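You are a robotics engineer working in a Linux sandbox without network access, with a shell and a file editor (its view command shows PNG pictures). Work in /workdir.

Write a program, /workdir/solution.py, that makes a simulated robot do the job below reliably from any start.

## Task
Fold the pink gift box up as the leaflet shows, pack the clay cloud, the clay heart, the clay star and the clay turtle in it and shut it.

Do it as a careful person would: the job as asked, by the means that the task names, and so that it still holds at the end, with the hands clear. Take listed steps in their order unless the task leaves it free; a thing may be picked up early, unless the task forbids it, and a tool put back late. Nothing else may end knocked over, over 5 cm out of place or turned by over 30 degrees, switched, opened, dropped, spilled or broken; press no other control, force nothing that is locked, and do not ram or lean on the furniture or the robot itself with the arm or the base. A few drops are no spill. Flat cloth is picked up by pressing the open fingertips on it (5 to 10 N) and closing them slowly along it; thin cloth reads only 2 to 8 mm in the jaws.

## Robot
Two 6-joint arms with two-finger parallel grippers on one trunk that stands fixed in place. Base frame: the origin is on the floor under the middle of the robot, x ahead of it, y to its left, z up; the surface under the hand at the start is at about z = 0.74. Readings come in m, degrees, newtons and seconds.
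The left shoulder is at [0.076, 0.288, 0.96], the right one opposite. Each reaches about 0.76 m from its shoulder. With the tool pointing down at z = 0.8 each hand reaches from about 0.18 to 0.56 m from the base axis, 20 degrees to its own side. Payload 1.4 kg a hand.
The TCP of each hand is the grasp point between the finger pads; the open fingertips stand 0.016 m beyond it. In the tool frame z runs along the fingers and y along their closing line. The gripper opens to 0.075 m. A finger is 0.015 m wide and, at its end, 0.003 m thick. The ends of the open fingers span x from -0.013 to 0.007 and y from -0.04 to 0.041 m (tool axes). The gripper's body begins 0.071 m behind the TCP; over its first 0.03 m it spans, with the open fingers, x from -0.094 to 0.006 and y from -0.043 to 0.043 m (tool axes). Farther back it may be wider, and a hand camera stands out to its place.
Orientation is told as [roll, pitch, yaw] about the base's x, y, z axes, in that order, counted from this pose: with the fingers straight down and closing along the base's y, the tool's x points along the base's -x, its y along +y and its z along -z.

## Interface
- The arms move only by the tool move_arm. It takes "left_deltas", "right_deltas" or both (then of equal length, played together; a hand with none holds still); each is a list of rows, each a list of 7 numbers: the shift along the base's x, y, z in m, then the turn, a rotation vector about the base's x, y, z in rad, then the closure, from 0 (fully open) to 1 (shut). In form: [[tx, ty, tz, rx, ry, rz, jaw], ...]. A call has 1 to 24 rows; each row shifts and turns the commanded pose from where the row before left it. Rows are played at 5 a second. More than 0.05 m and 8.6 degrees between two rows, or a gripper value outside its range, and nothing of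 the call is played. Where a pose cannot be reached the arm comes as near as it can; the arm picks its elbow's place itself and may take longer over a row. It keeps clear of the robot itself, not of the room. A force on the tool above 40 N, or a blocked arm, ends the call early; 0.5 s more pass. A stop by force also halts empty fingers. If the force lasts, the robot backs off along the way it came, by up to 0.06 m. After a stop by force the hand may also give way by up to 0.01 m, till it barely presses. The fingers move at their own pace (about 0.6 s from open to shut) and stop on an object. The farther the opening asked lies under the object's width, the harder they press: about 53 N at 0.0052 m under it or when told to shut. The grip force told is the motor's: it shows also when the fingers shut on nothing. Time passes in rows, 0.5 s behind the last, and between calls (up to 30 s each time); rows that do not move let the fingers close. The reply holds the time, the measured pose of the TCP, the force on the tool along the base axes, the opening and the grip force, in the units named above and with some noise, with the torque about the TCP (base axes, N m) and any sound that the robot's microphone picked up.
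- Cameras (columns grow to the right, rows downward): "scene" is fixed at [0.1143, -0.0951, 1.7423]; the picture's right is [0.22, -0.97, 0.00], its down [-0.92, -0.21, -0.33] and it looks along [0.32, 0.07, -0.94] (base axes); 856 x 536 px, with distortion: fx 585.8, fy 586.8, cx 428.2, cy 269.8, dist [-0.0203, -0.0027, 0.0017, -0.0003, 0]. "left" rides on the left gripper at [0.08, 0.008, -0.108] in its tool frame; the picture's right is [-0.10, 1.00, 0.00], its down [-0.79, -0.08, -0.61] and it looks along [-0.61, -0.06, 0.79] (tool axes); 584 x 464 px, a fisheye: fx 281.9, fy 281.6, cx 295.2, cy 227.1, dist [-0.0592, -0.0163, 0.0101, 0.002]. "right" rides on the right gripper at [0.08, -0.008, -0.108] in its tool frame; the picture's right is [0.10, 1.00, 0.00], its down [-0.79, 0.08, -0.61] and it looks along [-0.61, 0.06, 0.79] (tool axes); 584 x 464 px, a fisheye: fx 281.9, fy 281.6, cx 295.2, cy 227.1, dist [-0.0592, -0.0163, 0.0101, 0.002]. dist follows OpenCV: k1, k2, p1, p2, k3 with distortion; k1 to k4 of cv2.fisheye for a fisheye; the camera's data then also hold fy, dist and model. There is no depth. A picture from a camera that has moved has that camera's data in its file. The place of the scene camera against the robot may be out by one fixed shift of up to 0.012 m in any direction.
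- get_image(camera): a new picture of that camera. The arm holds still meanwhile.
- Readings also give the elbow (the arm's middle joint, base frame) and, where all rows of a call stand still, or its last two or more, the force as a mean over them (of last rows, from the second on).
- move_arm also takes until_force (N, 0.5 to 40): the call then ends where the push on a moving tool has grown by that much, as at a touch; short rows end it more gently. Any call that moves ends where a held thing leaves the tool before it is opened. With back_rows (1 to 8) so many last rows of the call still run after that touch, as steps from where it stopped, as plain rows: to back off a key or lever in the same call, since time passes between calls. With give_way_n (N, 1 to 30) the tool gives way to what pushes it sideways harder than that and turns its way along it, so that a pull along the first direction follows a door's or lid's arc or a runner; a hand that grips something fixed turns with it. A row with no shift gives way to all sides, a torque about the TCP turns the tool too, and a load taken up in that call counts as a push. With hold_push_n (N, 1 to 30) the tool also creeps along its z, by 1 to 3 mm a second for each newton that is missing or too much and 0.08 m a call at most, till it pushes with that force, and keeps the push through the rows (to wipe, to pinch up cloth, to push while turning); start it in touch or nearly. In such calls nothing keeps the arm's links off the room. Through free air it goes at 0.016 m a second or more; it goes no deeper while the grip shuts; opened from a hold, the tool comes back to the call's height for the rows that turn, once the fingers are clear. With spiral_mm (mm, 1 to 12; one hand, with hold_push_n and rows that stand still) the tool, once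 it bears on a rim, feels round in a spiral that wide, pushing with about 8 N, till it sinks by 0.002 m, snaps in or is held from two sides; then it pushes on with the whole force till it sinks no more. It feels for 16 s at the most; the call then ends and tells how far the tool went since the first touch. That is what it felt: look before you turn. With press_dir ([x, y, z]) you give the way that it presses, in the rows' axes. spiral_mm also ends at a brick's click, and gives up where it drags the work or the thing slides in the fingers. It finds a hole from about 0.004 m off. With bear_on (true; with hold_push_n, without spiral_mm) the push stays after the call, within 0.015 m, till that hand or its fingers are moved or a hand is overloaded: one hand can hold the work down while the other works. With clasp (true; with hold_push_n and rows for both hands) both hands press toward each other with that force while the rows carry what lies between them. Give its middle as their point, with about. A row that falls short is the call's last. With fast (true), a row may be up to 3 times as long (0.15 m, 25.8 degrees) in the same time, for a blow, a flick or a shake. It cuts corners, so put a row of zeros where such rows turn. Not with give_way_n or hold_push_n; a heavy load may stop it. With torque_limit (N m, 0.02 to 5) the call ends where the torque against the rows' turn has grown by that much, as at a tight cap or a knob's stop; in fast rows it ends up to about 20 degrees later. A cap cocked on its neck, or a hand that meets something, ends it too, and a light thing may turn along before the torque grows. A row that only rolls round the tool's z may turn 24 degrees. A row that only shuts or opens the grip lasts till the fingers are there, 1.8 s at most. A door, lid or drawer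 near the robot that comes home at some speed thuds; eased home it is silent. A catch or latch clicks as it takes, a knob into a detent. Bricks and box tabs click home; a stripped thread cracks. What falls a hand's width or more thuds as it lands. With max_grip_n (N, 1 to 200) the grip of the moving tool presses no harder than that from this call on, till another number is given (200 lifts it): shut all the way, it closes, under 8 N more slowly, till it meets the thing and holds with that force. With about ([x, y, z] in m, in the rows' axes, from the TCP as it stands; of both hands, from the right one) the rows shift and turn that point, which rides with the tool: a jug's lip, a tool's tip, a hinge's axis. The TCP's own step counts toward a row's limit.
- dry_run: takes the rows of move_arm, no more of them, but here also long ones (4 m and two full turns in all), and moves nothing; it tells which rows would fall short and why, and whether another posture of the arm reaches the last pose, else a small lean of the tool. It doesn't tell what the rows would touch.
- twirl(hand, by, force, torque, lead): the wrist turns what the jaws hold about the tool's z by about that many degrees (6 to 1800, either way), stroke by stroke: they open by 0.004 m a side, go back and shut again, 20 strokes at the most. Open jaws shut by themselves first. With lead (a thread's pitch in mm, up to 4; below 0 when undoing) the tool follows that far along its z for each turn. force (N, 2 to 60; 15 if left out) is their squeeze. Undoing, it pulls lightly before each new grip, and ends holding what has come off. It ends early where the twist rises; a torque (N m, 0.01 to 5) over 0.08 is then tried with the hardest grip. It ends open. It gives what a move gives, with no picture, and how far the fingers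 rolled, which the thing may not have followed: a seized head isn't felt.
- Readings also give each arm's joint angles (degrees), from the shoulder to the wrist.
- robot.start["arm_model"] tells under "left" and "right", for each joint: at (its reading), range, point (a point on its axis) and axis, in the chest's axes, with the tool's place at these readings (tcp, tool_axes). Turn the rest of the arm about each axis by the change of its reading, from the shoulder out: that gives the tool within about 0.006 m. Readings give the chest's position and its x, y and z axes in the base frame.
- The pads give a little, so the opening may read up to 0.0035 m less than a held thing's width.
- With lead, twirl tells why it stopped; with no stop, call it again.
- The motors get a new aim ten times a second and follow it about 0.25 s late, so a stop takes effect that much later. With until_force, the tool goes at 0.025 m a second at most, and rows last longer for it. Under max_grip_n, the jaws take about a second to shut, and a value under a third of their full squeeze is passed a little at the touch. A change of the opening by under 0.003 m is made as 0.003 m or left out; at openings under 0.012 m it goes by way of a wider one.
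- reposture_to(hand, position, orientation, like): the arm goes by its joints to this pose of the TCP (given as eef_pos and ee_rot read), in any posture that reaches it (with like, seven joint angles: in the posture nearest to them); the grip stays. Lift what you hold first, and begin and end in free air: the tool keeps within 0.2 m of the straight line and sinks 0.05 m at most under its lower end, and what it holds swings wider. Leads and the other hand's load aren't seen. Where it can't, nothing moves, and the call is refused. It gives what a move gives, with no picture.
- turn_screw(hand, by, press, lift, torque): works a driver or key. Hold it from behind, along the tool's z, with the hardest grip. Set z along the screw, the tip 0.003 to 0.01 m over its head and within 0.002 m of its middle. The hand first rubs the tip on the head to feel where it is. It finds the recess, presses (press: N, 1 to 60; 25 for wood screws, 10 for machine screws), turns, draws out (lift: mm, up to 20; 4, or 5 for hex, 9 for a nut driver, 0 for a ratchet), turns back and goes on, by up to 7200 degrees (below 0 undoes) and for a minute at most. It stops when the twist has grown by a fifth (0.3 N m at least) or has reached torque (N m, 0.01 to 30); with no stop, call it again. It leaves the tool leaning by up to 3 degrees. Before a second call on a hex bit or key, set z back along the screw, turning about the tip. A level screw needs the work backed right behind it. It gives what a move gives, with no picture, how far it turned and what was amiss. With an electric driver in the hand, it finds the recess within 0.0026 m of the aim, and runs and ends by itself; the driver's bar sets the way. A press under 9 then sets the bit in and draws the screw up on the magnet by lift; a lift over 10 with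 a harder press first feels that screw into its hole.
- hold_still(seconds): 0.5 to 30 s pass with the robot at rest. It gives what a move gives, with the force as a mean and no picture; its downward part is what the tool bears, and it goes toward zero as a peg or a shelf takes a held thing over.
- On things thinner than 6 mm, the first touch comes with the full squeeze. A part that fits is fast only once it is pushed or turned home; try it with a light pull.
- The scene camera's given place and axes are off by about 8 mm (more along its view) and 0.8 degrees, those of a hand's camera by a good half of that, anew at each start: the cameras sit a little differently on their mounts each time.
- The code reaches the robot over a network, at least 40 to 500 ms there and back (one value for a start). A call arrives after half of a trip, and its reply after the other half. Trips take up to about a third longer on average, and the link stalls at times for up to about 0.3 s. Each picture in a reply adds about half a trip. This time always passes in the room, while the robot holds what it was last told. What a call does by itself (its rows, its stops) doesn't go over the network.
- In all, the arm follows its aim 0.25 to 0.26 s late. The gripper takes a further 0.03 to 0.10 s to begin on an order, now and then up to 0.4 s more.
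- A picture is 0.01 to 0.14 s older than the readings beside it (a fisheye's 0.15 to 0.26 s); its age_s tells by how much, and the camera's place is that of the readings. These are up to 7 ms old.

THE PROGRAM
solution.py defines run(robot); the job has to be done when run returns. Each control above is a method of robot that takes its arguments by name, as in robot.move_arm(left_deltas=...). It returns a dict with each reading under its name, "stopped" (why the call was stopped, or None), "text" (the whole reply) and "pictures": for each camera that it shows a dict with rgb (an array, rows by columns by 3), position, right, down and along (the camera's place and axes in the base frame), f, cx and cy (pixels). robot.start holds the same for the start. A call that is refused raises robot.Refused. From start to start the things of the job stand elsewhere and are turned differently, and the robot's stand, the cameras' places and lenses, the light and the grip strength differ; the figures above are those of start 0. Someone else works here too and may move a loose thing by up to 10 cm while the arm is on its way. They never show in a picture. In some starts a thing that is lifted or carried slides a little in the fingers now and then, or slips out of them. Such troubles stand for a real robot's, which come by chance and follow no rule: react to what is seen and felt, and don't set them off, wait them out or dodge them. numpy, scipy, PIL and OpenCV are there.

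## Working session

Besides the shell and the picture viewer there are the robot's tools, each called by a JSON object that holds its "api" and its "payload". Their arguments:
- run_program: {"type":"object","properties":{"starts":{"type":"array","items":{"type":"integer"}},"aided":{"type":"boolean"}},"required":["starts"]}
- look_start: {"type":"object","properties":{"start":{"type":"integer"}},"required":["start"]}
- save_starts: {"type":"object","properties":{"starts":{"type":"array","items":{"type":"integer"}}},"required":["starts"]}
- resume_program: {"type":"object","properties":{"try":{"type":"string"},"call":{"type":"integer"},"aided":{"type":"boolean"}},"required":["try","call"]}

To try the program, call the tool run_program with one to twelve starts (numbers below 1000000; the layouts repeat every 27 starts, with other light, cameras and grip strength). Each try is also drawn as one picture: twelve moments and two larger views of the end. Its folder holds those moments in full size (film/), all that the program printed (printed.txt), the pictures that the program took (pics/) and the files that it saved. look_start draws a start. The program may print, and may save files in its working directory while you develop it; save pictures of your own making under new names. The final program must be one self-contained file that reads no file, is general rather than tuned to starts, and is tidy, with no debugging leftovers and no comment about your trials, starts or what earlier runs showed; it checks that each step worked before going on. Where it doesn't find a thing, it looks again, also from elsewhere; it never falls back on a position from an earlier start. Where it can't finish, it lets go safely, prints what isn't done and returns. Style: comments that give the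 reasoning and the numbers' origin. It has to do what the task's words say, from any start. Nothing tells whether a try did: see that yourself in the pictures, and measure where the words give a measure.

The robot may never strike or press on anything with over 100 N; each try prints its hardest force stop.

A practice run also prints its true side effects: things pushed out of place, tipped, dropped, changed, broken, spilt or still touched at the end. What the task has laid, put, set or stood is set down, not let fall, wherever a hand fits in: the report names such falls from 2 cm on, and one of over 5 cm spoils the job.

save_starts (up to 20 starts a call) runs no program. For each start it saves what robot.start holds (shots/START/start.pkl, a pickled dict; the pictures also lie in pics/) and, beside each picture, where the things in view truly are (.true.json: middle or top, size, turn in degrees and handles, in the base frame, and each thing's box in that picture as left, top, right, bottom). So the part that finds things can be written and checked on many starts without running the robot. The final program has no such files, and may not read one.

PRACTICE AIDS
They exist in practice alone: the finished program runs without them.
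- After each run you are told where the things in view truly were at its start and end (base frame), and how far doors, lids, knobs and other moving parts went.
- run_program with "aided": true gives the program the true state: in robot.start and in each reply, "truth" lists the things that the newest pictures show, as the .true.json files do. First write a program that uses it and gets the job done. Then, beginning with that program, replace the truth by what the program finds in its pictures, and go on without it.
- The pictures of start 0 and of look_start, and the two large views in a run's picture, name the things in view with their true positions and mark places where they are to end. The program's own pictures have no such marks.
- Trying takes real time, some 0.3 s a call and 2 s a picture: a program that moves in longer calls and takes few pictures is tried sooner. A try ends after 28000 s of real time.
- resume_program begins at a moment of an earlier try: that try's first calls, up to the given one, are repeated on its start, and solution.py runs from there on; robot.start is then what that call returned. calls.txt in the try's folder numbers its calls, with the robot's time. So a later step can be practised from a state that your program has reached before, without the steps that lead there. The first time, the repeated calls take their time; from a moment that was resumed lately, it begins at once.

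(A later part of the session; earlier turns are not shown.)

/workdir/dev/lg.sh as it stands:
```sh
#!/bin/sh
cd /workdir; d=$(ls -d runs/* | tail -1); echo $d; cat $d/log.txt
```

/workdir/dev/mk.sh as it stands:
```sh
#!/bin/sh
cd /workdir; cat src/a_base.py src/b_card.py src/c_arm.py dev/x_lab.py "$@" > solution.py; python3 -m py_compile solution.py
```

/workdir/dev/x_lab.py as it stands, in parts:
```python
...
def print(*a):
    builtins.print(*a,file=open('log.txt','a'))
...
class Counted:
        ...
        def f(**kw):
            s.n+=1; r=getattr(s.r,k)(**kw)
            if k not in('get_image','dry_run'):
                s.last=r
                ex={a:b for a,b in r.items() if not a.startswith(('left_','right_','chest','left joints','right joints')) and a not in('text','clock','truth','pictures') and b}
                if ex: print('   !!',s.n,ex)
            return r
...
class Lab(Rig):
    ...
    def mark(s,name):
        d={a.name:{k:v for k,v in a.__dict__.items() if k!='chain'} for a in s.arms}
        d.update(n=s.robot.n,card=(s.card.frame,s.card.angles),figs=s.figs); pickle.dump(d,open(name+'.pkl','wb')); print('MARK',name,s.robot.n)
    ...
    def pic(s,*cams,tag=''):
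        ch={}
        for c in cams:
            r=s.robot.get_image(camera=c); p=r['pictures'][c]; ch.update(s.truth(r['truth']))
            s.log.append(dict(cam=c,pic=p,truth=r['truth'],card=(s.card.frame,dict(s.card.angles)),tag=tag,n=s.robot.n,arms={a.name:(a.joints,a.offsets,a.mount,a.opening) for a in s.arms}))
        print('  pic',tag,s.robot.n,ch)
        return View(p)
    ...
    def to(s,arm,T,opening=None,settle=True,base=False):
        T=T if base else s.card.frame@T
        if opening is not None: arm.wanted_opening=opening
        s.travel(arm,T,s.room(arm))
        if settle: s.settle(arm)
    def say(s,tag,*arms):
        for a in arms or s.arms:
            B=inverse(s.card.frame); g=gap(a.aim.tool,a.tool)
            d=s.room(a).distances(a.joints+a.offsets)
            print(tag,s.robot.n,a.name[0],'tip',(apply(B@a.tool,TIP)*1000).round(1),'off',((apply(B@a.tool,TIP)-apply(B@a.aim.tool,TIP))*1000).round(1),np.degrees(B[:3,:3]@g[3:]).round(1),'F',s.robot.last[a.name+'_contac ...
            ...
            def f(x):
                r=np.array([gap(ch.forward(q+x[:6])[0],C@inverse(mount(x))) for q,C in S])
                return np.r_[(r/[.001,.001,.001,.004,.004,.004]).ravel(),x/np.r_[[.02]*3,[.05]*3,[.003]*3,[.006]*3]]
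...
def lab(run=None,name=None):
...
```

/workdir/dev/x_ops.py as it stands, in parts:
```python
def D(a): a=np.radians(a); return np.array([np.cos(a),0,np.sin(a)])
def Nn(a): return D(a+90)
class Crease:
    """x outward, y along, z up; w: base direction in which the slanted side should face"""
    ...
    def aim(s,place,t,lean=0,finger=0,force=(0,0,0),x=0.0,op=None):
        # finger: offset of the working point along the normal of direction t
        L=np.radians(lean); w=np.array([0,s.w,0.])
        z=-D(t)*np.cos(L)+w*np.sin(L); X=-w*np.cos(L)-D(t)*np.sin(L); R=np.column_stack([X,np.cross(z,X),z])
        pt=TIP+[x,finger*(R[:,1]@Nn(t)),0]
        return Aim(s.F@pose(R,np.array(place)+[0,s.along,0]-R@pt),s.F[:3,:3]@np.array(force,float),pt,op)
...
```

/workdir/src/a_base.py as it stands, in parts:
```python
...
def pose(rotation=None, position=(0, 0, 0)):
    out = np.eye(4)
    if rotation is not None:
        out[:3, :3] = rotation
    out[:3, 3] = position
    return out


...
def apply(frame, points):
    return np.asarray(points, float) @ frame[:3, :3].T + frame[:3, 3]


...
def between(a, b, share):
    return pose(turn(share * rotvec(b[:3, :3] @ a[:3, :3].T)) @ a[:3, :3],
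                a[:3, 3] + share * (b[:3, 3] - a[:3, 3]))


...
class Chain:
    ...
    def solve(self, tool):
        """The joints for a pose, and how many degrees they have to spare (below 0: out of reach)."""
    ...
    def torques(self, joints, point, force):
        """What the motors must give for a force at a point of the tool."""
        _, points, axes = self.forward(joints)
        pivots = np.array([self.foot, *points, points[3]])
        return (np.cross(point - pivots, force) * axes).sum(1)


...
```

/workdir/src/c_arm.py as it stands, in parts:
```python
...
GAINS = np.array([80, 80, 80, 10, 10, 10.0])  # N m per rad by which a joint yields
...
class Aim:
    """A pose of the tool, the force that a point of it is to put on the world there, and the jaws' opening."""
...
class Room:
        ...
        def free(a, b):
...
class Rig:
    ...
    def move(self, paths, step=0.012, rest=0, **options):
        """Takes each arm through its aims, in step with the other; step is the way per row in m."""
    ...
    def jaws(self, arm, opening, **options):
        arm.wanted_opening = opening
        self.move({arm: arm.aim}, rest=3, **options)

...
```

```bash
cd /workdir; dev/lg.sh | cut -c1-260
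```

```text
runs/027_start19
grab 242 r tip [  4.1 -82.2  25.6] off [-0.6 -0.1 -0.9] [-0.2 -0.2 -0.1] F [0.3, 0.7, 0.2] op 2.4 spare 40 {'card': -2}
  pic  249 {'box': ([0.453, 0.002, 0.742], -3.0, 0)}
plan_hold left 0.58 ((0.035, 0.02, 36, -80, -60), {'table': 0, 'card': 12, 'things': 1000, 'stand': 64, 'arm': 20}, 25, 58)
hold 254 l tip [32.8 22.2  2.1] off [-2.2  2.2 -1.9] [ 0.8  0.1 -0.1] F [1.1, -0.7, 20.3] op 0.0 spare 58 {'card': -2}
seat 256 r tip [-171.2  -25.3    8.3] off [-0.  -1.1  2.4] [-0.3 -0.  -0. ] F [0.4, 1.2, 9.0] op 50.2 spare 52 {'card': 5, 'stand': 20}
in 257 r tip [-161.1  -25.3   10. ] off [ 2.  -1.1  4.1] [-0.  -1.5 -0.3] F [-9.7, -1.9, 1.5] op 50.9 spare 54 {'card': 0}
arc 10 258 r tip [-159.5  -25.3   24.7] off [ 2.2 -1.1 -0. ] [-0.3 -0.9 -0.2] F [-6.0, 1.3, -2.3] op 50.9 spare 55 {'card': 15}
  pic  259 {'box': ([0.454, 0.002, 0.741], -3.0, 0), 'inner': 3.6, 'rim': 4.0, 'front': 4.8}
arc 20 260 r tip [-153.3  -25.3   44.1] off [ 4.8 -1.   1.5] [-0.3 -1.  -0.2] F [-5.5, 2.4, -1.3] op 50.9 spare 56 {'card': 20}
  pic  261 {'box': ([0.454, 0.002, 0.741], -2.0, 0), 'inner': 11.6, 'rim': 12.3, 'front': 7.5}
arc 30 262 r tip [-144.3  -22.9   61. ] off [ 6.6 -1.2  1.6] [-0.2 -1.5 -0.1] F [-6.8, -0.1, -0.4] op 50.6 spare 59 {'card': 19}
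  pic  263 {'box': ([0.454, 0.002, 0.741], -2.0, 0), 'inner': 14.5, 'rim': 20.2, 'front': 12.6}
arc 40 264 r tip [-126.7  -23.3   74.5] off [13.7 -1.4 -0.2] [-0.  -2.5 -0.7] F [-4.6, -0.1, -0.4] op 50.4 spare 62 {'card': 20}
  pic  265 {'box': ([0.454, 0.002, 0.741], -2.0, 0), 'rim': 41.4, 'front': 13.3}
arc 50 266 r tip [-110.2  -23.3   87.9] off [17.3 -1.3  0.1] [-0.1 -3.4 -0.6] F [-4.0, -2.1, 0.1] op 50.4 spare 58 {'card': 20}
  pic  267 {'box': ([0.454, 0.002, 0.741], -2.0, 0), 'inner': 13.2, 'rim': 45.6, 'front': 24.3}
arc 60 268 r tip [-95.7 -23.7  97.1] off [16.8 -1.4 -1.4] [-0.5 -3.5 -0.9] F [-5.7, -3.0, 0.1] op 50.4 spare 55 {'card': 16}
  pic  269 {'box': ([0.454, 0.002, 0.741], -2.0, 0), 'inner': 11.4, 'front': 36.0}
arc 70 270 r tip [-83.8 -23.8 101.6] off [11.9 -1.2 -5. ] [-0.5 -2.5 -0.5] F [-5.2, -1.4, -0.5] op 50.4 spare 52 {'card': 10}
  pic  271 {'box': ([0.454, 0.002, 0.741], -2.0, 0), 'front': 43.6}
arc 80 272 r tip [-71.1 -23.9 103.9] off [ 6.9 -1.  -7.6] [-0.8 -1.4 -0.2] F [-4.8, -2.8, 0.1] op 50.4 spare 50 {'card': 10}
  pic  273 {'box': ([0.454, 0.002, 0.741], -2.0, 0), 'rim': 46.8, 'front': 50.7}
  pic lifted 275 {'box': ([0.454, 0.002, 0.741], -2.0, 0), 'inner': -0.0, 'rim': 23.2, 'front': 21.6}
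  pic  277 {'box': ([0.454, 0.002, 0.741], -2.0, 0)}
MARK frontlift 277
up 282 r tip [-107.6  -18.5   95. ] off [4.2 3.8 2.4] [ 0.6 -1.2 -0.2] F [-5.2, -3.9, 0.4] op 50.2 spare 56 {}
  pic up 284 {'box': ([0.454, 0.002, 0.741], -2.0, 0), 'inner': 5.7, 'rim': 37.5, 'right front ear': 83.3, 'front': 68.9, 'left front ear': 84.3, 'right side': 76.5}
curl 20 285 r tip [-73.3 -18.7  97.5] off [21.3  3.9  9.1] [ 1.1 -4.1 -1.1] F [-1.8, 1.0, 3.7] op 50.4 spare 59 {'card': 11}
  pic curl 287 {'box': ([0.454, 0.002, 0.741], -2.0, 0), 'inner': 3.6, 'rim': 32.3, 'right front ear': 81.3, 'front': 63.4, 'left front ear': 83.3}
curl 40 288 r tip [-72.  -21.8  81.9] off [9.5 1.  1.4] [ 0.5 -1.9 -0.8] F [-1.6, 1.4, 3.2] op 50.4 spare 63 {'card': -1}
  pic curl 290 {'box': ([0.454, 0.002, 0.741], -2.0, 0), 'rim': 33.7, 'right front ear': 82.0, 'front': 65.9}
curl 60 291 r tip [-82.8 -25.3  62. ] off [-11.4  -2.3  -6. ] [-0.8  2.5  0.3] F [-1.6, 0.8, 5.2] op 50.4 spare 65 {'card': 4}
  pic curl 293 {'box': ([0.454, 0.002, 0.741], -2.0, 0), 'inner': 1.6, 'rim': 28.4, 'right front ear': 81.1, 'front': 58.7}
curl 80 294 r tip [-92.2 -34.1  30.7] off [-28.5 -11.  -22.8] [-2.4  6.5  0.5] F [-2.1, 1.0, 2.2] op 45.1 spare 62 {'card': 7}
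  pic curl 296 {'box': ([0.454, 0.002, 0.741], -2.0, 0), 'right front ear': 78.0, 'rim': 25.6, 'front': 43.7}
curl 100 297 r tip [-92.3 -38.4  16.6] off [-28.9 -15.3 -23. ] [-3.2  6.4  0.4] F [-2.5, -2.5, 1.2] op 48.0 spare 61 {'card': 1}
  pic curl 299 {'box': ([0.454, 0.002, 0.741], -2.0, 0), 'front': 39.4}
curl 120 300 r tip [-97.1 -39.   11.7] off [-32.  -15.9 -18.2] [-3.6  7.   0.6] F [-3.9, -3.6, 3.0] op 42.2 spare 62 {'card': -7}
  pic curl 302 {'box': ([0.454, 0.002, 0.741], -2.0, 0), 'right front ear': 73.4, 'front': 35.5, 'rim': 30.9, 'inner': 3.4}
curl 140 303 r tip [-100.7  -39.2   11.4] off [-31.9 -16.1 -12. ] [-3.7  6.5  0.8] F [-3.4, -1.8, 2.2] op 33.8 spare 66 {'card': -13}
  pic curl 305 {'box': ([0.454, 0.002, 0.741], -2.0, 0), 'right front ear': 68.1, 'front': 38.9, 'rim': 32.9, 'right side': 74.2}
curl 160 306 r tip [-100.7  -38.6   13.1] off [-27.  -15.6  -6.9] [-3.6  5.1  1.4] F [-5.9, -2.2, 1.4] op 33.8 spare 65 {'card': -6}
  pic curl 308 {'box': ([0.454, 0.002, 0.741], -2.0, 0), 'right front ear': 71.5, 'front': 44.6}
curl 180 309 r tip [-97.2 -38.   17.5] off [-17.7 -15.1  -1.5] [-3.5  3.1  1.8] F [-5.8, -4.4, 2.6] op 33.8 spare 56 {'card': -2}
  pic curl 311 {'box': ([0.454, 0.002, 0.741], -2.0, 0), 'right front ear': 76.1, 'front': 53.7, 'rim': 30.8, 'inner': 2.6}
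squeezed 312 r tip [-97.  -37.9  17.6] off [-17.5 -15.   -1.4] [-3.4  3.1  1.8] F [-4.2, -3.3, 2.5] op 33.8 spare 56 {'card': -7}
  pic  314 {'box': ([0.454, 0.002, 0.741], -2.0, 0)}
MARK squeezed 314
  pic  319 {'box': ([0.455, 0.003, 0.756], -3.0, 11), 'right front ear': 80.4, 'front': 57.2, 'rim': 17.9, 'inner': -0.8, 'back': 10.6}
MARK front 319
```

```bash
cd /workdir
cat > dev/e9.py <<'E'
@lab('027_start19','frontlift')
def run(L):
    R,Lf=L.right,L.left
    C=Crease(L.card,'front',L.card.frame[:3,1],-0.03)
    def S(x,z,t,f=(0,0),op=50): return C.aim((x/1000,0,z/1000),t,15,op/2000,(f[0],0,f[1]),x=.006,op=op/1000)
    L.to(R,S(102,38,80).tool,opening=.05,base=True)
    for a in [S(80,38,80,(-2,0)),S(55,40,80,(-4,0)),S(30,42,80,(-5,0)),S(1.4,42,80,(-7,0)),S(1.4,64,75,(-3,0)),S(-15,66,70,(-3,-1)),S(-30,64,70,(-2,-2)),S(-33,52,70,(0,-3),45),S(-33,40,70,(1,-3),38),S(-28,28,75,(1,-2),31),S(-20,22,80,(0,-1),22),S(-9,20,90,(0,0),10)]:
        L.move({R:a},step=.008); L.say('curl',R); L.pic('right',tag='curl')
    L.jaws(R,0,max_grip_n=30); L.say('squeezed',R); L.pic('right','left'); L.mark('squeezed')
    L.jaws(R,.03); L.move({R:Aim(pose(None,[0,0,.06])@R.aim.tool)}); L.pic('right','left','scene'); L.mark('front')
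E
dev/mk.sh dev/x_ops.py dev/e9.py; python3 dev/dry.py | cut -c1-200
```

```text
resume 027_start19 call 277
MARK squeezed 305
MARK front 310

time 19
```

{"api": "resume_program", "payload": {"try": "027_start19", "call": 277, "aided": true}}

```text
start 19: the program ran to its end; ended at 579 s after 30 calls; force stops 0; side effects: giftbox is still touched; giftbox front is still touched; giftbox roll is still touched; giftbox inner is still touched; picture: runs/028_start19/film.png
truly, at the start (base frame, m): pink gift box middle [0.35, 0.018, 0.741], turned -93.0 degrees; clay cloud middle [0.424, 0.207, 0.749], turned -146.0 degrees; pink gift box inside top [0.352, 0.018, 0.743], turned -93.0 degrees; clay heart middle [0.338, 0.32, 0.749], turned 172.0 degrees; clay star middle [0.479, -0.173, 0.749], turned -18.0 degrees; clay turtle middle [0.369, -0.171, 0.749], turned 141.0 degrees; pink gift box left side middle [0.356, 0.12, 0.741], turned to -0.0 degrees (shut 90.0, open 0.0); pink gift box left back ear middle [0.462, 0.114, 0.741], turned to 0.0 degrees (shut 90.0, open 0.0); pink gift box left front ear middle [0.249, 0.126, 0.741], turned to -0.0 degrees (shut 90.0, open 0.0); pink gift box back wall middle [0.457, 0.012, 0.741], turned to -0.0 degrees (shut 90.0, open 0.0); pink gift box front wall middle [0.243, 0.025, 0.741], turned to -0.0 degrees (shut 90.0, open 0.0); pink gift box wall top middle [0.214, 0.026, 0.741], turned to -0.0 degrees (shut 90.0, open 0.0); pink gift box left lid wing middle [0.567, 0.097, 0.741], turned to 0.0 degrees (shut 90.0, open 0.0); pink gift box inner wall middle [0.185, 0.028, 0.741], turned to 0.0 degrees (shut 90.0, open 0.0); pink gift box right side middle [0.344, -0.084, 0.741],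 turned to -0.0 degrees (shut 90.0, open 0.0); pink gift box lid middle [0.559, 0.006, 0.741], turned to 0.0 degrees (shut 90.0, open 0.0)
truly, at the end (base frame, m): pink gift box middle [0.455, 0.002, 0.741], turned -92.0 degrees; clay cloud middle [0.424, 0.207, 0.749], turned -146.0 degrees; pink gift box inside top [0.457, 0.002, 0.743], turned -92.0 degrees; clay star middle [0.479, -0.173, 0.749], turned -18.0 degrees; clay turtle middle [0.369, -0.171, 0.749], turned 141.0 degrees; pink gift box wall top middle [0.4, 0.004, 0.787], turned to 70.0 degrees (shut 90.0, open 0.0); pink gift box inner wall middle [0.428, 0.003, 0.783], turned to 0.0 degrees (shut 90.0, open 0.0); pink gift box front wall middle [0.385, 0.005, 0.764], turned to 116.7 degrees (shut 90.0, open 0.0); pink gift box left back ear middle [0.544, 0.07, 0.779], turned to 73.9 degrees (shut 90.0, open 0.0); pink gift box right front ear middle [0.4, -0.078, 0.769], turned to 154.8 degrees (shut 90.0, open 0.0); pink gift box left side middle [0.459, 0.095, 0.762], turned to 51.4 degrees (shut 90.0, open 0.0); pink gift box back wall middle [0.562, -0.002, 0.742], turned to 0.0 degrees (shut 90.0, open 0.0); pink gift box right side middle [0.451, -0.09, 0.762], turned to 51.3 degrees (shut 90.0, open 0.0); pink gift box left front ear middle [0.407, 0.087, 0.769], turned to 154.3 degrees (shut 90.0, open 0.0); pink gift box right back ear middle [0.536, -0.072, 0.779], turned to 78.7 degrees (shut 90.0, open 0.0); pink gift box lid middle [0.664, -0.006, 0.742], turned to -0.0 degrees (shut 90.0, open 0.0)
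truly, parts that move: pink gift box left side turns from 90 (shut) to 0 (open) degrees: -0 at the start, -0 to 79.4 on the way, 51.4 at the end; pink gift box left back ear turns from 90 (shut) to 0 (open) degrees: 0 at the start, 0 to 74.1 on the way, 73.9 at the end; pink gift box left front ear turns from 90 (shut) to 0 (open) degrees: -0 at the start, -0 to 159.3 on the way, 154.3 at the end; pink gift box back wall turns from 90 (shut) to 0 (open) degrees: -0 at the start, -0 to 0.1 on the way, 0 at the end; pink gift box front wall turns from 90 (shut) to 0 (open) degrees: -0 at the start, -0.5 to 116.7 on the way, 116.7 at the end; pink gift box wall top turns from 90 (shut) to 0 (open) degrees: -0 at the start, -0 to 77.2 on the way, 70 at the end; pink gift box left lid wing turns from 90 (shut) to 0 (open) degrees: 0 at the start, 0 to 0 on the way, 0 at the end; pink gift box inner wall turns from 90 (shut) to 0 (open) degrees: 0 at the start, 0 to 14.5 on the way, 0 at the end
```

```bash
cd /workdir; dev/lg.sh | cut -c1-260
```

```text
runs/028_start19
curl 282 r tip [-185.1  -23.    42.2] off [1.3 1.2 5.6] [ 0.1 -1.2 -0.5] F [-5.9, 0.0, 1.8] op 49.9 spare 51 {'card': -2, 'stand': 18}
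  pic curl 283 {'box': ([0.454, 0.002, 0.741], -2.0, 0), 'inner': 7.4, 'rim': 40.6, 'front': 14.2}
curl 284 r tip [-144.9  -17.4   48.7] off [16.5  6.8 10.1] [ 1.3 -4.4 -1.2] F [-4.2, -2.3, 1.7] op 50.2 spare 55 {'card': 14}
  pic curl 285 {'box': ([0.454, 0.002, 0.741], -2.0, 0), 'inner': 6.3, 'front': 44.3}
curl 286 r tip [-115.2  -16.6   58.6] off [21.2  7.6 18. ] [ 1.7 -5.  -1. ] F [-4.9, -3.2, 4.8] op 50.2 spare 59 {'card': 7}
  pic curl 287 {'box': ([0.454, 0.002, 0.741], -2.0, 0), 'rim': 36.2, 'inner': 3.6, 'front': 76.7, 'right front ear': 85.6, 'left front ear': 86.2, 'right side': 76.1}
curl 288 r tip [-86.9 -16.6  56.1] off [20.9  7.6 15.5] [ 1.1 -5.7 -1.2] F [-7.4, -2.2, 3.7] op 49.9 spare 64 {'card': -6}
  pic curl 289 {'box': ([0.454, 0.002, 0.741], -2.0, 0), 'rim': 40.3, 'front': 101.1, 'left side': 69.7, 'right front ear': 144.0, 'left front ear': 133.0, 'right side': 73.7}
curl 290 r tip [-99.2 -19.   64. ] off [8.3 5.2 3.5] [ 1.  -1.9 -0.2] F [1.3, 2.0, -1.6] op 50.2 spare 61 {'card': 14}
  pic curl 291 {'box': ([0.454, 0.002, 0.741], -2.0, 0), 'rim': 28.0, 'inner': 2.3, 'front': 90.2, 'right front ear': 96.6, 'left side': 68.6, 'left front ear': 97.3, 'right side': 70.9}
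curl 292 r tip [-91.2 -19.7  61.5] off [-0.7  4.5  1.2] [ 1.1 -0.2  0.1] F [-1.0, 2.3, 0.6] op 50.2 spare 60 {'card': -2}
  pic curl 293 {'box': ([0.454, 0.002, 0.741], -2.0, 0), 'rim': 28.7, 'front': 95.6, 'right front ear': 107.7, 'left side': 69.3, 'left front ear': 107.4}
curl 294 r tip [-84.7 -20.1  58.1] off [-9.2  4.1 -0.2] [0.6 1.1 0.4] F [-6.7, -2.6, 1.8] op 50.2 spare 62 {'card': -2}
  pic curl 295 {'box': ([0.454, 0.002, 0.741], -2.0, 0), 'rim': 40.9, 'inner': 4.7, 'front': 98.6, 'right front ear': 121.3, 'left front ear': 118.9, 'right side': 69.7}
curl 296 r tip [-76.9 -19.9  52.9] off [-6.7  4.3  5.8] [0.7 0.3 0.1] F [-3.8, -1.8, 7.8] op 44.2 spare 63 {'card': -2}
  pic curl 297 {'box': ([0.454, 0.002, 0.741], -2.0, 0), 'rim': 50.7, 'front': 102.7, 'inner': 7.2, 'right front ear': 136.4, 'left side': 67.8, 'left front ear': 136.5, 'right side': 67.9}
curl 298 r tip [-70.2 -19.5  48.4] off [-3.4  4.7 12. ] [ 0.7 -0.9 -0. ] F [-3.5, -3.0, 12.2] op 38.4 spare 63 {'card': -2}
  pic curl 299 {'box': ([0.454, 0.002, 0.741], -2.0, 0), 'rim': 63.2, 'front': 106.7, 'inner': 6.1, 'right front ear': 152.8, 'left side': 67.1, 'left front ear': 152.8, 'right side': 67.1}
curl 300 r tip [-64.2 -19.1  47.9] off [ 4.7  5.1 21. ] [-0.1 -2.8 -0.3] F [-7.4, -3.2, 13.1] op 31.2 spare 66 {'card': -2}
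  pic curl 301 {'box': ([0.454, 0.002, 0.741], -2.0, 0), 'rim': 71.4, 'front': 110.1, 'right front ear': 158.0, 'left side': 62.5, 'left front ear': 158.1, 'right side': 62.5}
curl 302 r tip [-56.2 -18.7  45. ] off [16.4  5.5 22. ] [ 0.7 -4.6 -0.9] F [-4.1, -3.9, 7.0] op 22.1 spare 67 {'card': -2}
  pic curl 303 {'box': ([0.454, 0.002, 0.741], -2.0, 0), 'rim': 76.5, 'front': 114.7, 'right front ear': 158.8, 'left side': 56.3, 'right side': 56.2, 'left front ear': 158.9}
   !! 304 {'stopped': 'stopped in row 4 (right hand): the held thing left the tool; the commanded pose is now the measured one', 'stopped in row 4 (right hand)': 'the held thing left the tool; the commanded pose is now the measured one'}
Traceback (most recent call last):
  File "solution.py", line 635, in g
    try: f(L)
         ~^^^
  File "solution.py", line 746, in run
    L.move({R:a},step=.008); L.say('curl',R); L.pic('right',tag='curl')
    ~~~~~~^^^^^^^^^^^^^^^^^
  File "solution.py", line 468, in move
    self.play(rows, options)
    ~~~~~~~~~^^^^^^^^^^^^^^^
  File "solution.py", line 494, in play
    raise Trouble(why)
<run_path>.Trouble: stopped in row 4 (right hand): the held thing left the tool; the commanded pose is now the measured one

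  pic fail 307 {'box': ([0.455, 0.002, 0.741], -2.0, 0), 'rim': 71.2, 'inner': 0.0, 'front': 116.7, 'right front ear': 154.9, 'left side': 51.4, 'right side': 51.3, 'left front ear': 154.3}
```

```bash
cd /workdir
cat >> dev/x_ops.py <<'E'
def servo(L,arm,aim,f,free,cap=8,within=.0015,tries=3,step=.008,gain=.7):
    """f: force carried over; free: projector on the directions to correct"""
    for k in range(tries):
        try: L.move({arm:Aim(aim.tool,f,aim.point,aim.opening)},step=step)
        except Trouble as t:
            if 'left the tool' not in str(t): raise
        e=free@(apply(aim.tool,aim.point)-apply(arm.tool,aim.point))
        if np.linalg.norm(e)<within or k==tries-1: break
        q=arm.joints+arm.offsets; J=np.array([arm.chain.torques(q,apply(aim.tool,aim.point),d) for d in np.eye(3)])
        f=f+gain*np.linalg.solve(J/GAINS@J.T,e); f=f*min(1,cap/np.linalg.norm(f))
    return f,e
E
cat > dev/e9.py <<'E'
@lab('027_start19','frontlift')
def run(L):
    R,Lf=L.right,L.left
    C=Crease(L.card,'front',L.card.frame[:3,1],-0.03); w=C.F[:3,1]; free=np.eye(3)-np.outer(w,w)
    def S(x,z,t,op=50): return C.aim((x/1000,0,z/1000),t,15,op/2000,x=.006,op=op/1000)
    L.to(R,S(102,40,80).tool,opening=.05,base=True); f=np.zeros(3)
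    def go(x,z,t,op=50,**k):
        nonlocal f
        f,e=servo(L,R,S(x,z,t,op),f,free,**k); print('go',round(x),round(z),round(t),round(op),'f',(C.F[:3,:3].T@f).round(1),'e',(C.F[:3,:3].T@e*1000).round(1)); L.pic('right',tag='curl')
    for x,z in ((60,42),(30,45),(15,45),(8,45)): go(x,z,80)
    L.mark('frontup')
    go(6,64,78); b=82
    for th in range(30,181,15):
        b=np.interp(th,[90,165],[82,88]); a=b+th
        p=51*D(b)+7*D(min(a,b+90))+27*D(a)-Nn(a)*1.4+[3*max(0,1-th/90),0,0]
        t=np.interp(th,[30,90,130,180],[78,68,72,90]); wall=1.4+p[2]*np.cos(np.radians(b))
        op=min(50,(wall-p[0])/np.sin(np.radians(t))+np.interp(th,[60,105],[20,0]))
        go(p[0],p[2],t,op)
    L.jaws(R,0,max_grip_n=30); L.say('squeezed',R); L.pic('right','left'); L.mark('squeezed')
    L.move({R:Aim(R.aim.tool)}); L.jaws(R,.03); L.move({R:Aim(pose(None,[0,0,.06])@R.aim.tool)}); L.pic('right','left','scene'); L.mark('front')
E
dev/mk.sh dev/x_ops.py dev/e9.py; python3 dev/dry.py | cut -c1-200
```

```text
resume 027_start19 call 277
go 60 42 80 50 f [0. 0. 0.] e [ 0.3 -0.   1.3]
go 30 45 80 50 f [0. 0. 0.] e [ 0.4 -0.   1.4]
go 15 45 80 50 f [ 0.1 -0.  -0. ] e [-0.5 -0.   2.2]
go 8 45 80 50 f [ 0.2 -0.  -0. ] e [-0.9 -0.   2.5]
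MARK frontup 290
go 6 64 78 50 f [0.1 0.1 0.2] e [ 1.2 -0.  -6.9]
go -2 83 78 36 f [0.3 0.2 0.7] e [ 2.8 -0.  -7.6]
go -11 78 76 44 f [0.1 0.2 0.7] e [ 0.2 -0.  -3. ]
go -18 73 73 50 f [-0.2  0.2  0.5] e [-1.4 -0.   3.4]
go -23 65 70 49 f [-0.3  0.2  0.3] e [-1.1 -0.   3.3]
go -26 57 68 45 f [-0.4  0.2  0.2] e [-0.9 -0.   3.2]
go -28 49 70 37 f [0.  0.1 0.2] e [-0.1 -0.   1.7]
go -27 42 71 34 f [0.  0.1 0.2] e [ 0.8 -0.   1.2]
go -24 35 74 30 f [0.  0.1 0.2] e [ 0.7 -0.   1.3]
go -20 29 79 24 f [0.2 0.1 0.2] e [-0.5 -0.   2.1]
go -14 26 85 17 f [0.2 0.1 0.2] e [-1.  -0.   2.3]
go -8 24 90 10 f [0.2 0.1 0.2] e [-1.1 -0.   2.1]
MARK squeezed 337
MARK front 343

time 39
```

{"api": "resume_program", "payload": {"try": "027_start19", "call": 277, "aided": true}}

```text
start 19: the program ran to its end; ended at 633 s after 77 calls; force stops 0; side effects: giftbox is still touched; picture: runs/029_start19/film.png
truly, at the start (base frame, m): pink gift box middle [0.35, 0.018, 0.741], turned -93.0 degrees; clay cloud middle [0.424, 0.207, 0.749], turned -146.0 degrees; pink gift box inside top [0.352, 0.018, 0.743], turned -93.0 degrees; clay heart middle [0.338, 0.32, 0.749], turned 172.0 degrees; clay star middle [0.479, -0.173, 0.749], turned -18.0 degrees; clay turtle middle [0.369, -0.171, 0.749], turned 141.0 degrees; pink gift box left side middle [0.356, 0.12, 0.741], turned to -0.0 degrees (shut 90.0, open 0.0); pink gift box left back ear middle [0.462, 0.114, 0.741], turned to 0.0 degrees (shut 90.0, open 0.0); pink gift box left front ear middle [0.249, 0.126, 0.741], turned to -0.0 degrees (shut 90.0, open 0.0); pink gift box back wall middle [0.457, 0.012, 0.741], turned to -0.0 degrees (shut 90.0, open 0.0); pink gift box front wall middle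 [0.243, 0.025, 0.741], turned to -0.0 degrees (shut 90.0, open 0.0); pink gift box wall top middle [0.214, 0.026, 0.741], turned to -0.0 degrees (shut 90.0, open 0.0); pink gift box left lid wing middle [0.567, 0.097, 0.741], turned to 0.0 degrees (shut 90.0, open 0.0); pink gift box inner wall middle [0.185, 0.028, 0.741], turned to 0.0 degrees (shut 90.0, open 0.0); pink gift box right side middle [0.344, -0.084, 0.741], turned to -0.0 degrees (shut 90.0, open 0.0); pink gift box lid middle [0.559, 0.006, 0.741], turned to 0.0 degrees (shut 90.0, open 0.0)
truly, at the end (base frame, m): pink gift box middle [0.456, 0.002, 0.741], turned -92.0 degrees; clay cloud middle [0.424, 0.207, 0.749], turned -146.0 degrees; pink gift box inside top [0.457, 0.001, 0.743], turned -92.0 degrees; clay heart middle [0.338, 0.32, 0.749], turned 172.0 degrees; clay star middle [0.479, -0.173, 0.749], turned -18.0 degrees; clay turtle middle [0.369, -0.171, 0.749], turned 141.0 degrees; pink gift box inner wall middle [0.367, 0.005, 0.801], turned to 48.9 degrees (shut 90.0, open 0.0); pink gift box left back ear middle [0.544, 0.052, 0.771], turned to 74.0 degrees (shut 90.0, open 0.0); pink gift box wall top middle [0.344, 0.006, 0.786], turned to 49.1 degrees (shut 90.0, open 0.0); pink gift box right front ear middle [0.371, -0.048, 0.772], turned to 81.1 degrees (shut 90.0, open 0.0); pink gift box left side middle [0.459, 0.082, 0.767], turned to 80.8 degrees (shut 90.0, open 0.0); pink gift box back wall middle [0.563, -0.003, 0.741], turned to -0.0 degrees (shut 90.0, open 0.0); pink gift box front wall middle [0.359, 0.005, 0.762], turned to 52.8 degrees (shut 90.0, open 0.0); pink gift box right back ear middle [0.537, -0.056, 0.772], turned to 78.7 degrees (shut 90.0, open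 0.0); pink gift box left front ear middle [0.376, 0.057, 0.771], turned to 83.3 degrees (shut 90.0, open 0.0); pink gift box right side middle [0.452, -0.08, 0.767], turned to 78.7 degrees (shut 90.0, open 0.0)
truly, parts that move: pink gift box left side turns from 90 (shut) to 0 (open) degrees: -0 at the start, -0 to 89.1 on the way, 80.8 at the end; pink gift box left back ear turns from 90 (shut) to 0 (open) degrees: 0 at the start, 0 to 74.1 on the way, 74 at the end; pink gift box left front ear turns from 90 (shut) to 0 (open) degrees: -0 at the start, -0 to 104.3 on the way, 83.3 at the end; pink gift box back wall turns from 90 (shut) to 0 (open) degrees: -0 at the start, -0 to 0.1 on the way, -0 at the end; pink gift box front wall turns from 90 (shut) to 0 (open) degrees: -0 at the start, -0 to 91.9 on the way, 52.8 at the end; pink gift box wall top turns from 90 (shut) to 0 (open) degrees: -0 at the start, -0 to 88.2 on the way, 49.1 at the end; pink gift box left lid wing turns from 90 (shut) to 0 (open) degrees: 0 at the start, 0 to 0 on the way, 0 at the end; pink gift box inner wall turns from 90 (shut) to 0 (open) degrees: 0 at the start, 0 to 84.9 on the way, 48.9 at the end
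```

```bash
cd /workdir; dev/lg.sh | cut -c1-260 | sed "s/'box': (\[0.454, 0.002, 0.741\], -2.0, 0),*//"
```

```text
runs/029_start19
go 60 42 80 50 f [-2.5 -0.5 -3.6] e [ 4.6  0.  -0.9]
  pic curl 285 { 'inner': 6.7, 'rim': 45.3, 'front': 32.9}
go 30 45 80 50 f [-5.3 -0.4 -5.3] e [-8.4  0.   1.7]
  pic curl 289 { 'rim': 51.6, 'front': 40.7}
go 15 45 80 50 f [-5.9 -0.3 -5.4] e [-20.5   0.    0.7]
  pic curl 293 { 'rim': 54.6, 'inner': 3.7, 'front': 42.6}
go 8 45 80 50 f [-5.5 -0.4 -5.8] e [-20.7   0.   -2.7]
  pic curl 297 {'box': ([0.455, 0.002, 0.741], -2.0, 0), 'rim': 53.4, 'inner': 2.2, 'front': 51.6}
MARK frontup 297
go 6 64 78 50 f [-4.2  0.4 -2. ] e [0.5 0.  4.4]
  pic curl 301 {'box': ([0.455, 0.002, 0.741], -2.0, 0), 'rim': 30.9, 'inner': 1.6, 'right front ear': 86.8, 'front': 80.7, 'left side': 78.6, 'left front ear': 87.2, 'right side': 76.0}
go -2 83 78 36 f [-1.4  0.5  0.3] e [ 3.6  0.  -1.6]
  pic curl 305 {'box': ([0.455, 0.002, 0.741], -2.0, 0), 'rim': 33.5, 'front': 81.6}
go -11 78 76 44 f [-1.1  0.2 -0.8] e [ 2.6  0.  -1.8]
  pic curl 309 {'box': ([0.455, 0.002, 0.741], -2.0, 0), 'inner': 4.4, 'rim': 40.9, 'right front ear': 88.2, 'front': 83.5}
go -18 73 73 50 f [-1.8 -0.5 -3.6] e [ 3.  0. -3.]
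  pic curl 313 {'box': ([0.455, 0.002, 0.741], -2.0, 0), 'rim': 43.6, 'inner': 8.3, 'right front ear': 95.5, 'front': 87.5, 'left front ear': 92.6}
go -23 65 70 49 f [-2.1 -1.2 -6.1] e [ 4.6  0.  -4. ]
  pic curl 317 {'box': ([0.455, 0.002, 0.741], -2.0, 0), 'rim': 51.1, 'inner': 11.2, 'right front ear': 103.8, 'front': 90.9, 'left side': 80.8, 'left front ear': 99.5, 'right side': 77.8}
go -26 57 68 45 f [-2.3 -1.7 -7.5] e [ 4.4 -0.  -5.1]
  pic curl 321 {'box': ([0.455, 0.002, 0.741], -2.0, 0), 'rim': 58.8, 'inner': 16.4, 'right front ear': 108.5, 'front': 91.8, 'left side': 82.6, 'left front ear': 103.0, 'right side': 80.8}
go -28 49 70 37 f [-2.3 -1.8 -7.5] e [ 5.4  0.  -8.4]
  pic curl 325 {'box': ([0.455, 0.002, 0.741], -2.0, 0), 'rim': 64.2, 'inner': 20.3, 'right front ear': 110.9, 'left side': 84.3, 'left front ear': 104.3, 'right side': 83.6}
go -27 42 71 34 f [-2.4 -1.8 -7.4] e [  6.    0.  -12.6]
  pic curl 329 {'box': ([0.455, 0.002, 0.741], -2.0, 0), 'rim': 66.1, 'inner': 25.3, 'left side': 85.5, 'right side': 85.7}
go -24 35 74 30 f [-2.5 -1.7 -7.4] e [  6.4   0.  -16.5]
  pic curl 333 {'box': ([0.455, 0.003, 0.741], -2.0, 0), 'rim': 61.4, 'inner': 37.6, 'right front ear': 110.2, 'left side': 86.2, 'left front ear': 103.0, 'right side': 87.4}
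go -20 29 79 24 f [-1.9 -1.8 -7.6] e [ 2.3 -0.   0.3]
  pic curl 337 {'box': ([0.455, 0.003, 0.741], -2.0, 0), 'rim': 88.1, 'right front ear': 89.5, 'inner': 62.7, 'front': 88.2, 'left side': 89.0, 'left front ear': 89.5, 'right side': 89.0}
   !! 338 {'stopped': 'stopped in row 2 (right hand): the held thing left the tool; the commanded pose is now the measured one', 'stopped in row 2 (right hand)': 'the held thing left the tool; the commanded pose is now the measured one'}
go -14 26 85 17 f [-0.9 -2.  -7.4] e [ 3.9 -0.  -0.7]
  pic curl 341 {'box': ([0.457, 0.002, 0.741], -2.0, 0), 'rim': 85.2, 'inner': 79.7}
go -8 24 90 10 f [ 0.4 -2.4 -7.6] e [ 5.6 -0.  -2. ]
  pic curl 345 {'box': ([0.457, 0.002, 0.741], -2.0, 0), 'rim': 83.3, 'inner': 82.5}
squeezed 346 r tip [-76.4 -19.8  28.9] off [5.4 4.5 1.7] [-0.5 -2.5  1. ] F [-0.9, -1.6, 10.8] op 15.1 spare 54 {'card': -5}
  pic  348 {'box': ([0.457, 0.003, 0.741], -2.0, 0), 'rim': 82.5, 'inner': 83.8}
MARK squeezed 348
  pic  354 {'box': ([0.456, 0.002, 0.741], -2.0, 0), 'inner': 48.9, 'rim': 49.1, 'right front ear': 81.1, 'left side': 80.8, 'front': 52.8, 'left front ear': 83.3, 'right side': 78.7}
MARK front 354
```

```bash
cd /workdir; ls runs/029_start19/pics | tail -12 | tr '\n' ' '; python3 - <<'E'
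import pickle,cv2,numpy as np
L=pickle.load(open('runs/029_start19/log.pkl','rb'))
ims=[l['pic']['rgb'] for l in L if l['n'] in (325,347,348,352)]
cv2.imwrite('pics/s.jpg',cv2.resize(np.vstack([np.hstack(ims[:2]),np.hstack(ims[2:4])]),None,fx=1.5,fy=1.5,interpolation=cv2.INTER_CUBIC)[...,::-1])
E
```

```text
400_right.json 400_right.png 402_right.json 402_right.png 403_left.json 403_left.png 407_right.json 407_right.png 408_left.json 408_left.png 409_scene.json 409_scene.png 
```

View /workdir/pics/s.jpg

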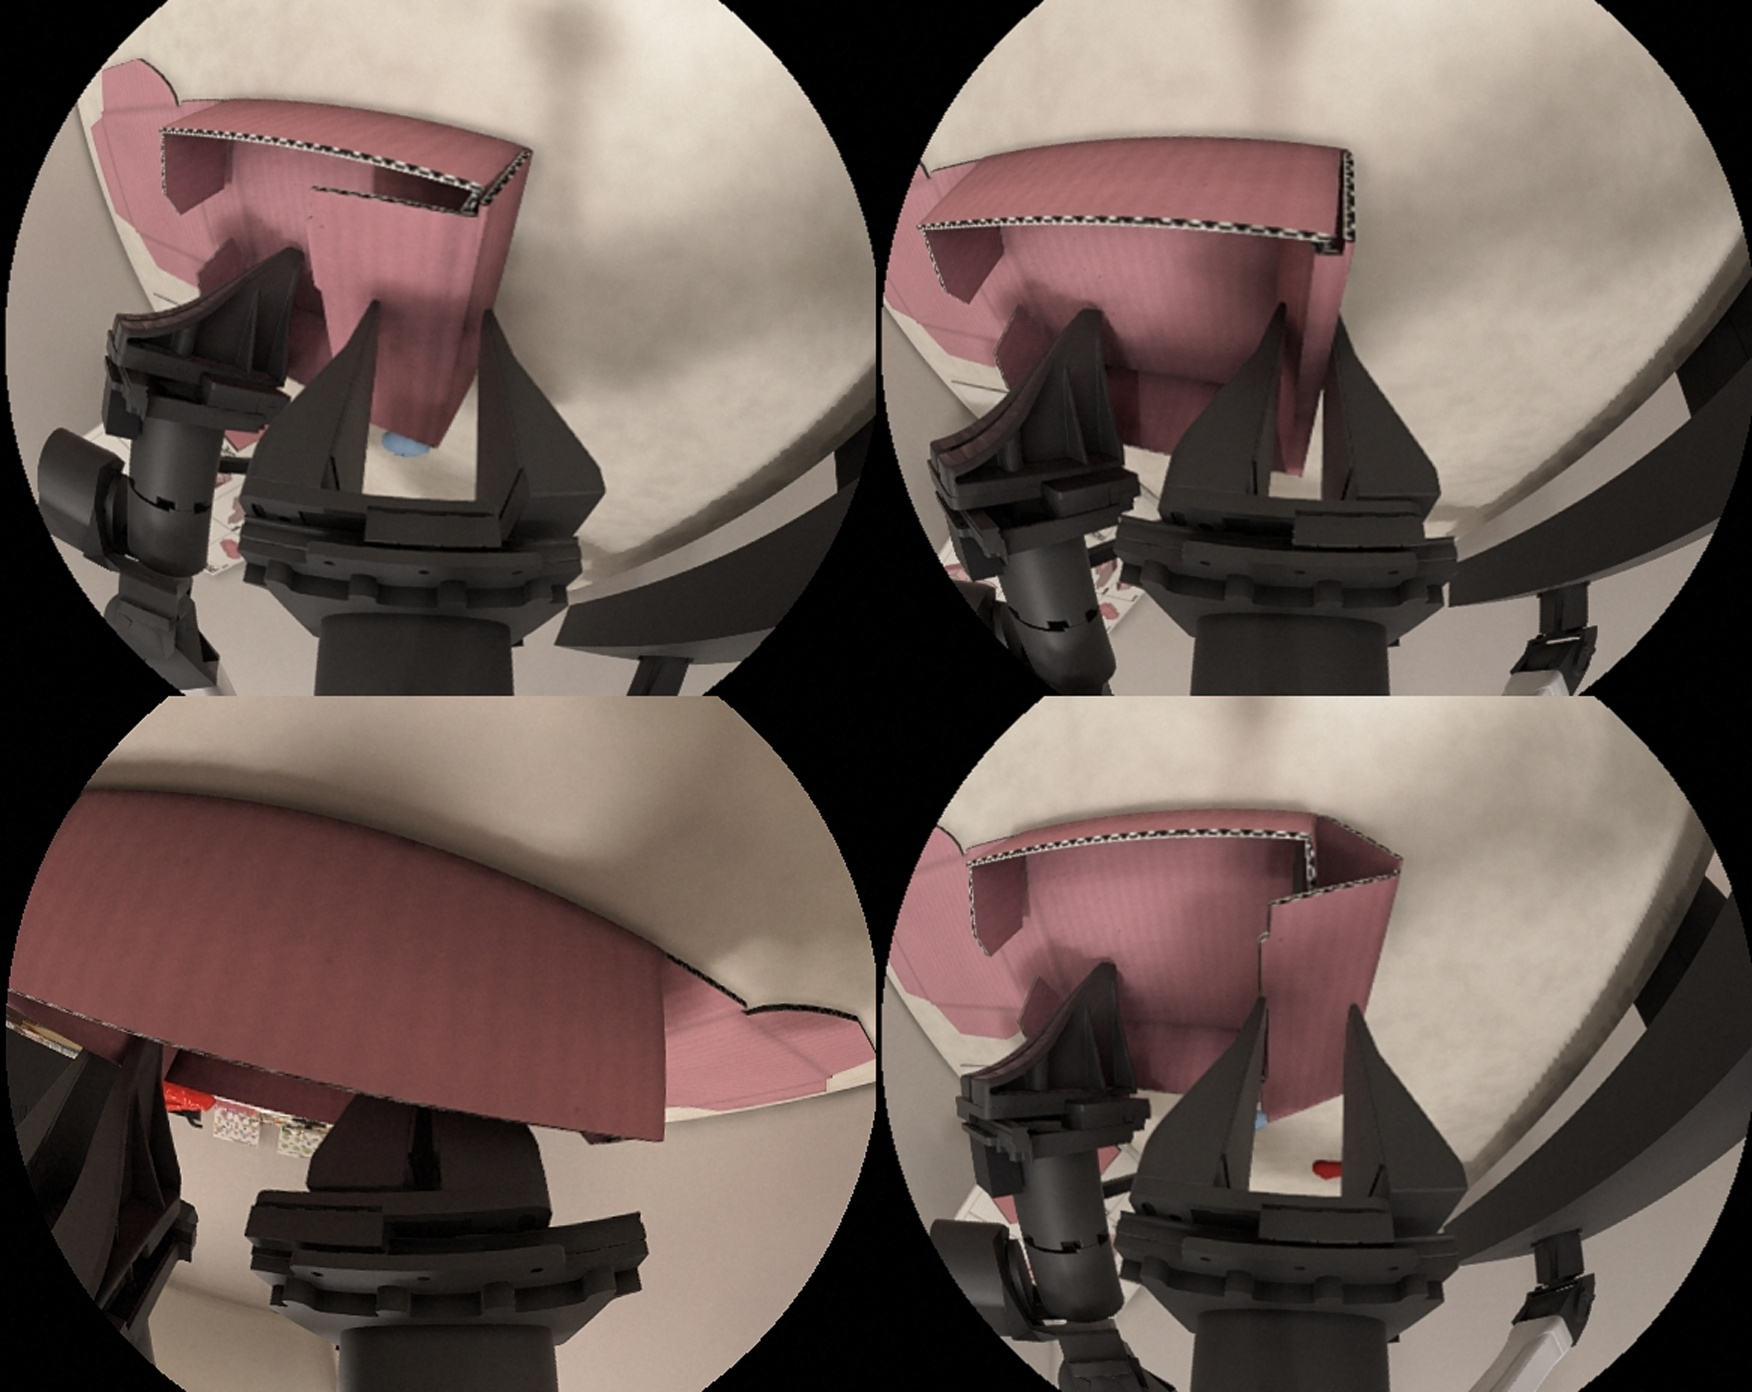

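```bash
cd /workdir; sed -n '275,279p;345,350p' runs/029_start19/calls.txt; cat > dev/e10.py <<'E'
@lab('029_start19','squeezed')
def run(L):
    R,Lf=L.right,L.left
    C=Crease(L.card,'front',L.card.frame[:3,1],-0.03)
    def S(x,z,f=(0,0,0)): return C.aim((x/1000,0,z/1000),90,15,0,f,x=.006)
    def t(tag,a,**k):
        try: L.move({R:a},step=.004,rest=4,**k)
        except Trouble as e: pass
        L.say(tag,R); print(L.robot.last['right_gripper_force']); L.pic('right')
    t('unload',S(-3.5,26))
    t('hard',S(-3.5,26),max_grip_n=200)
    t('up',S(-3.5,26,(0,0,4)))
    R.wanted_opening=.02; t('open',S(-5,26))
    t('deep',S(-6,8))
    R.wanted_opening=0; t('deep shut',S(-3.5,8))
    L.mark('squeezed')
    R.wanted_opening=.03; t('open',S(-3.5,8)); L.move({R:Aim(pose(None,[0,0,.08])@R.aim.tool)}); L.pic('right','left','scene'); L.mark('front')
E
dev/mk.sh dev/x_ops.py dev/e10.py
```

```text
275 542.0 s get_image
276 542.7 s get_image
277 543.4 s get_image
278 546.2 s move_arm
279 547.6 s move_arm
345 622.5 s get_image
346 624.5 s move_arm
347 624.9 s get_image
348 625.5 s get_image
349 627.1 s move_arm
350 629.0 s move_arm
```

{"api": "resume_program", "payload": {"try": "029_start19", "call": 348, "aided": true}}

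```text
start 19: the program ran to its end; ended at 650 s after 18 calls; force stops 0; side effects: giftbox is still touched; picture: runs/030_start19/film.png
truly, at the start (base frame, m): pink gift box middle [0.35, 0.018, 0.741], turned -93.0 degrees; clay cloud middle [0.424, 0.207, 0.749], turned -146.0 degrees; pink gift box inside top [0.352, 0.018, 0.743], turned -93.0 degrees; clay heart middle [0.338, 0.32, 0.749], turned 172.0 degrees; clay star middle [0.479, -0.173, 0.749], turned -18.0 degrees; clay turtle middle [0.369, -0.171, 0.749], turned 141.0 degrees; pink gift box left side middle [0.356, 0.12, 0.741], turned to -0.0 degrees (shut 90.0, open 0.0); pink gift box left back ear middle [0.462, 0.114, 0.741], turned to 0.0 degrees (shut 90.0, open 0.0); pink gift box left front ear middle [0.249, 0.126, 0.741], turned to -0.0 degrees (shut 90.0, open 0.0); pink gift box back wall middle [0.457, 0.012, 0.741], turned to -0.0 degrees (shut 90.0, open 0.0); pink gift box front wall middle [0.243, 0.025, 0.741], turned to -0.0 degrees (shut 90.0, open 0.0); pink gift box wall top middle [0.214, 0.026, 0.741], turned to -0.0 degrees (shut 90.0, open 0.0); pink gift box left lid wing middle [0.567, 0.097, 0.741], turned to 0.0 degrees (shut 90.0, open 0.0); pink gift box inner wall middle [0.185, 0.028, 0.741], turned to 0.0 degrees (shut 90.0, open 0.0); pink gift box right side middle [0.344, -0.084, 0.741], turned to -0.0 degrees (shut 90.0, open 0.0); pink gift box lid middle [0.559, 0.006, 0.741], turned to 0.0 degrees (shut 90.0, open 0.0)
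truly, at the end (base frame, m): pink gift box middle [0.455, 0.0, 0.741], turned -92.0 degrees; clay cloud middle [0.424, 0.207, 0.749], turned -146.0 degrees; pink gift box inside top [0.457, 0.0, 0.743], turned -92.0 degrees; clay heart middle [0.338, 0.32, 0.749], turned 172.0 degrees; clay star middle [0.479, -0.173, 0.749], turned -18.0 degrees; clay turtle middle [0.369, -0.171, 0.749], turned 141.0 degrees; pink gift box wall top middle [0.377, 0.003, 0.794], turned to 72.6 degrees (shut 90.0, open 0.0); pink gift box left back ear middle [0.543, 0.047, 0.768], turned to 73.9 degrees (shut 90.0, open 0.0); pink gift box left side middle [0.458, 0.078, 0.767], turned to 88.4 degrees (shut 90.0, open 0.0); pink gift box inner wall middle [0.38, 0.003, 0.769], turned to 106.2 degrees (shut 90.0, open 0.0); pink gift box front wall middle [0.373, 0.003, 0.767], turned to 89.7 degrees (shut 90.0, open 0.0); pink gift box back wall middle [0.562, -0.003, 0.741], turned to -0.0 degrees (shut 90.0, open 0.0); pink gift box right back ear middle [0.537, -0.051, 0.768], turned to 78.6 degrees (shut 90.0, open 0.0); pink gift box left front ear middle [0.378, 0.051, 0.768], turned to 89.6 degrees (shut 90.0, open 0.0); pink gift box right side middle [0.453, -0.077, 0.767], turned to 88.4 degrees (shut 90.0, open 0.0); pink gift box lid middle [0.664, -0.006, 0.741], turned to 0.0 degrees (shut 90.0, open 0.0)
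truly, parts that move: pink gift box left side turns from 90 (shut) to 0 (open) degrees: -0 at the start, -0 to 89.1 on the way, 88.4 at the end; pink gift box left back ear turns from 90 (shut) to 0 (open) degrees: 0 at the start, 0 to 74.1 on the way, 73.9 at the end; pink gift box left front ear turns from 90 (shut) to 0 (open) degrees: -0 at the start, -0 to 104.3 on the way, 89.6 at the end; pink gift box back wall turns from 90 (shut) to 0 (open) degrees: -0 at the start, -0.1 to 1.3 on the way, -0 at the end; pink gift box front wall turns from 90 (shut) to 0 (open) degrees: -0 at the start, -0 to 91.9 on the way, 89.7 at the end; pink gift box wall top turns from 90 (shut) to 0 (open) degrees: -0 at the start, -0 to 88.2 on the way, 72.6 at the end; pink gift box left lid wing turns from 90 (shut) to 0 (open) degrees: 0 at the start, 0 to 0 on the way, 0 at the end; pink gift box inner wall turns from 90 (shut) to 0 (open) degrees: 0 at the start, 0 to 108.3 on the way, 106.2 at the end
```

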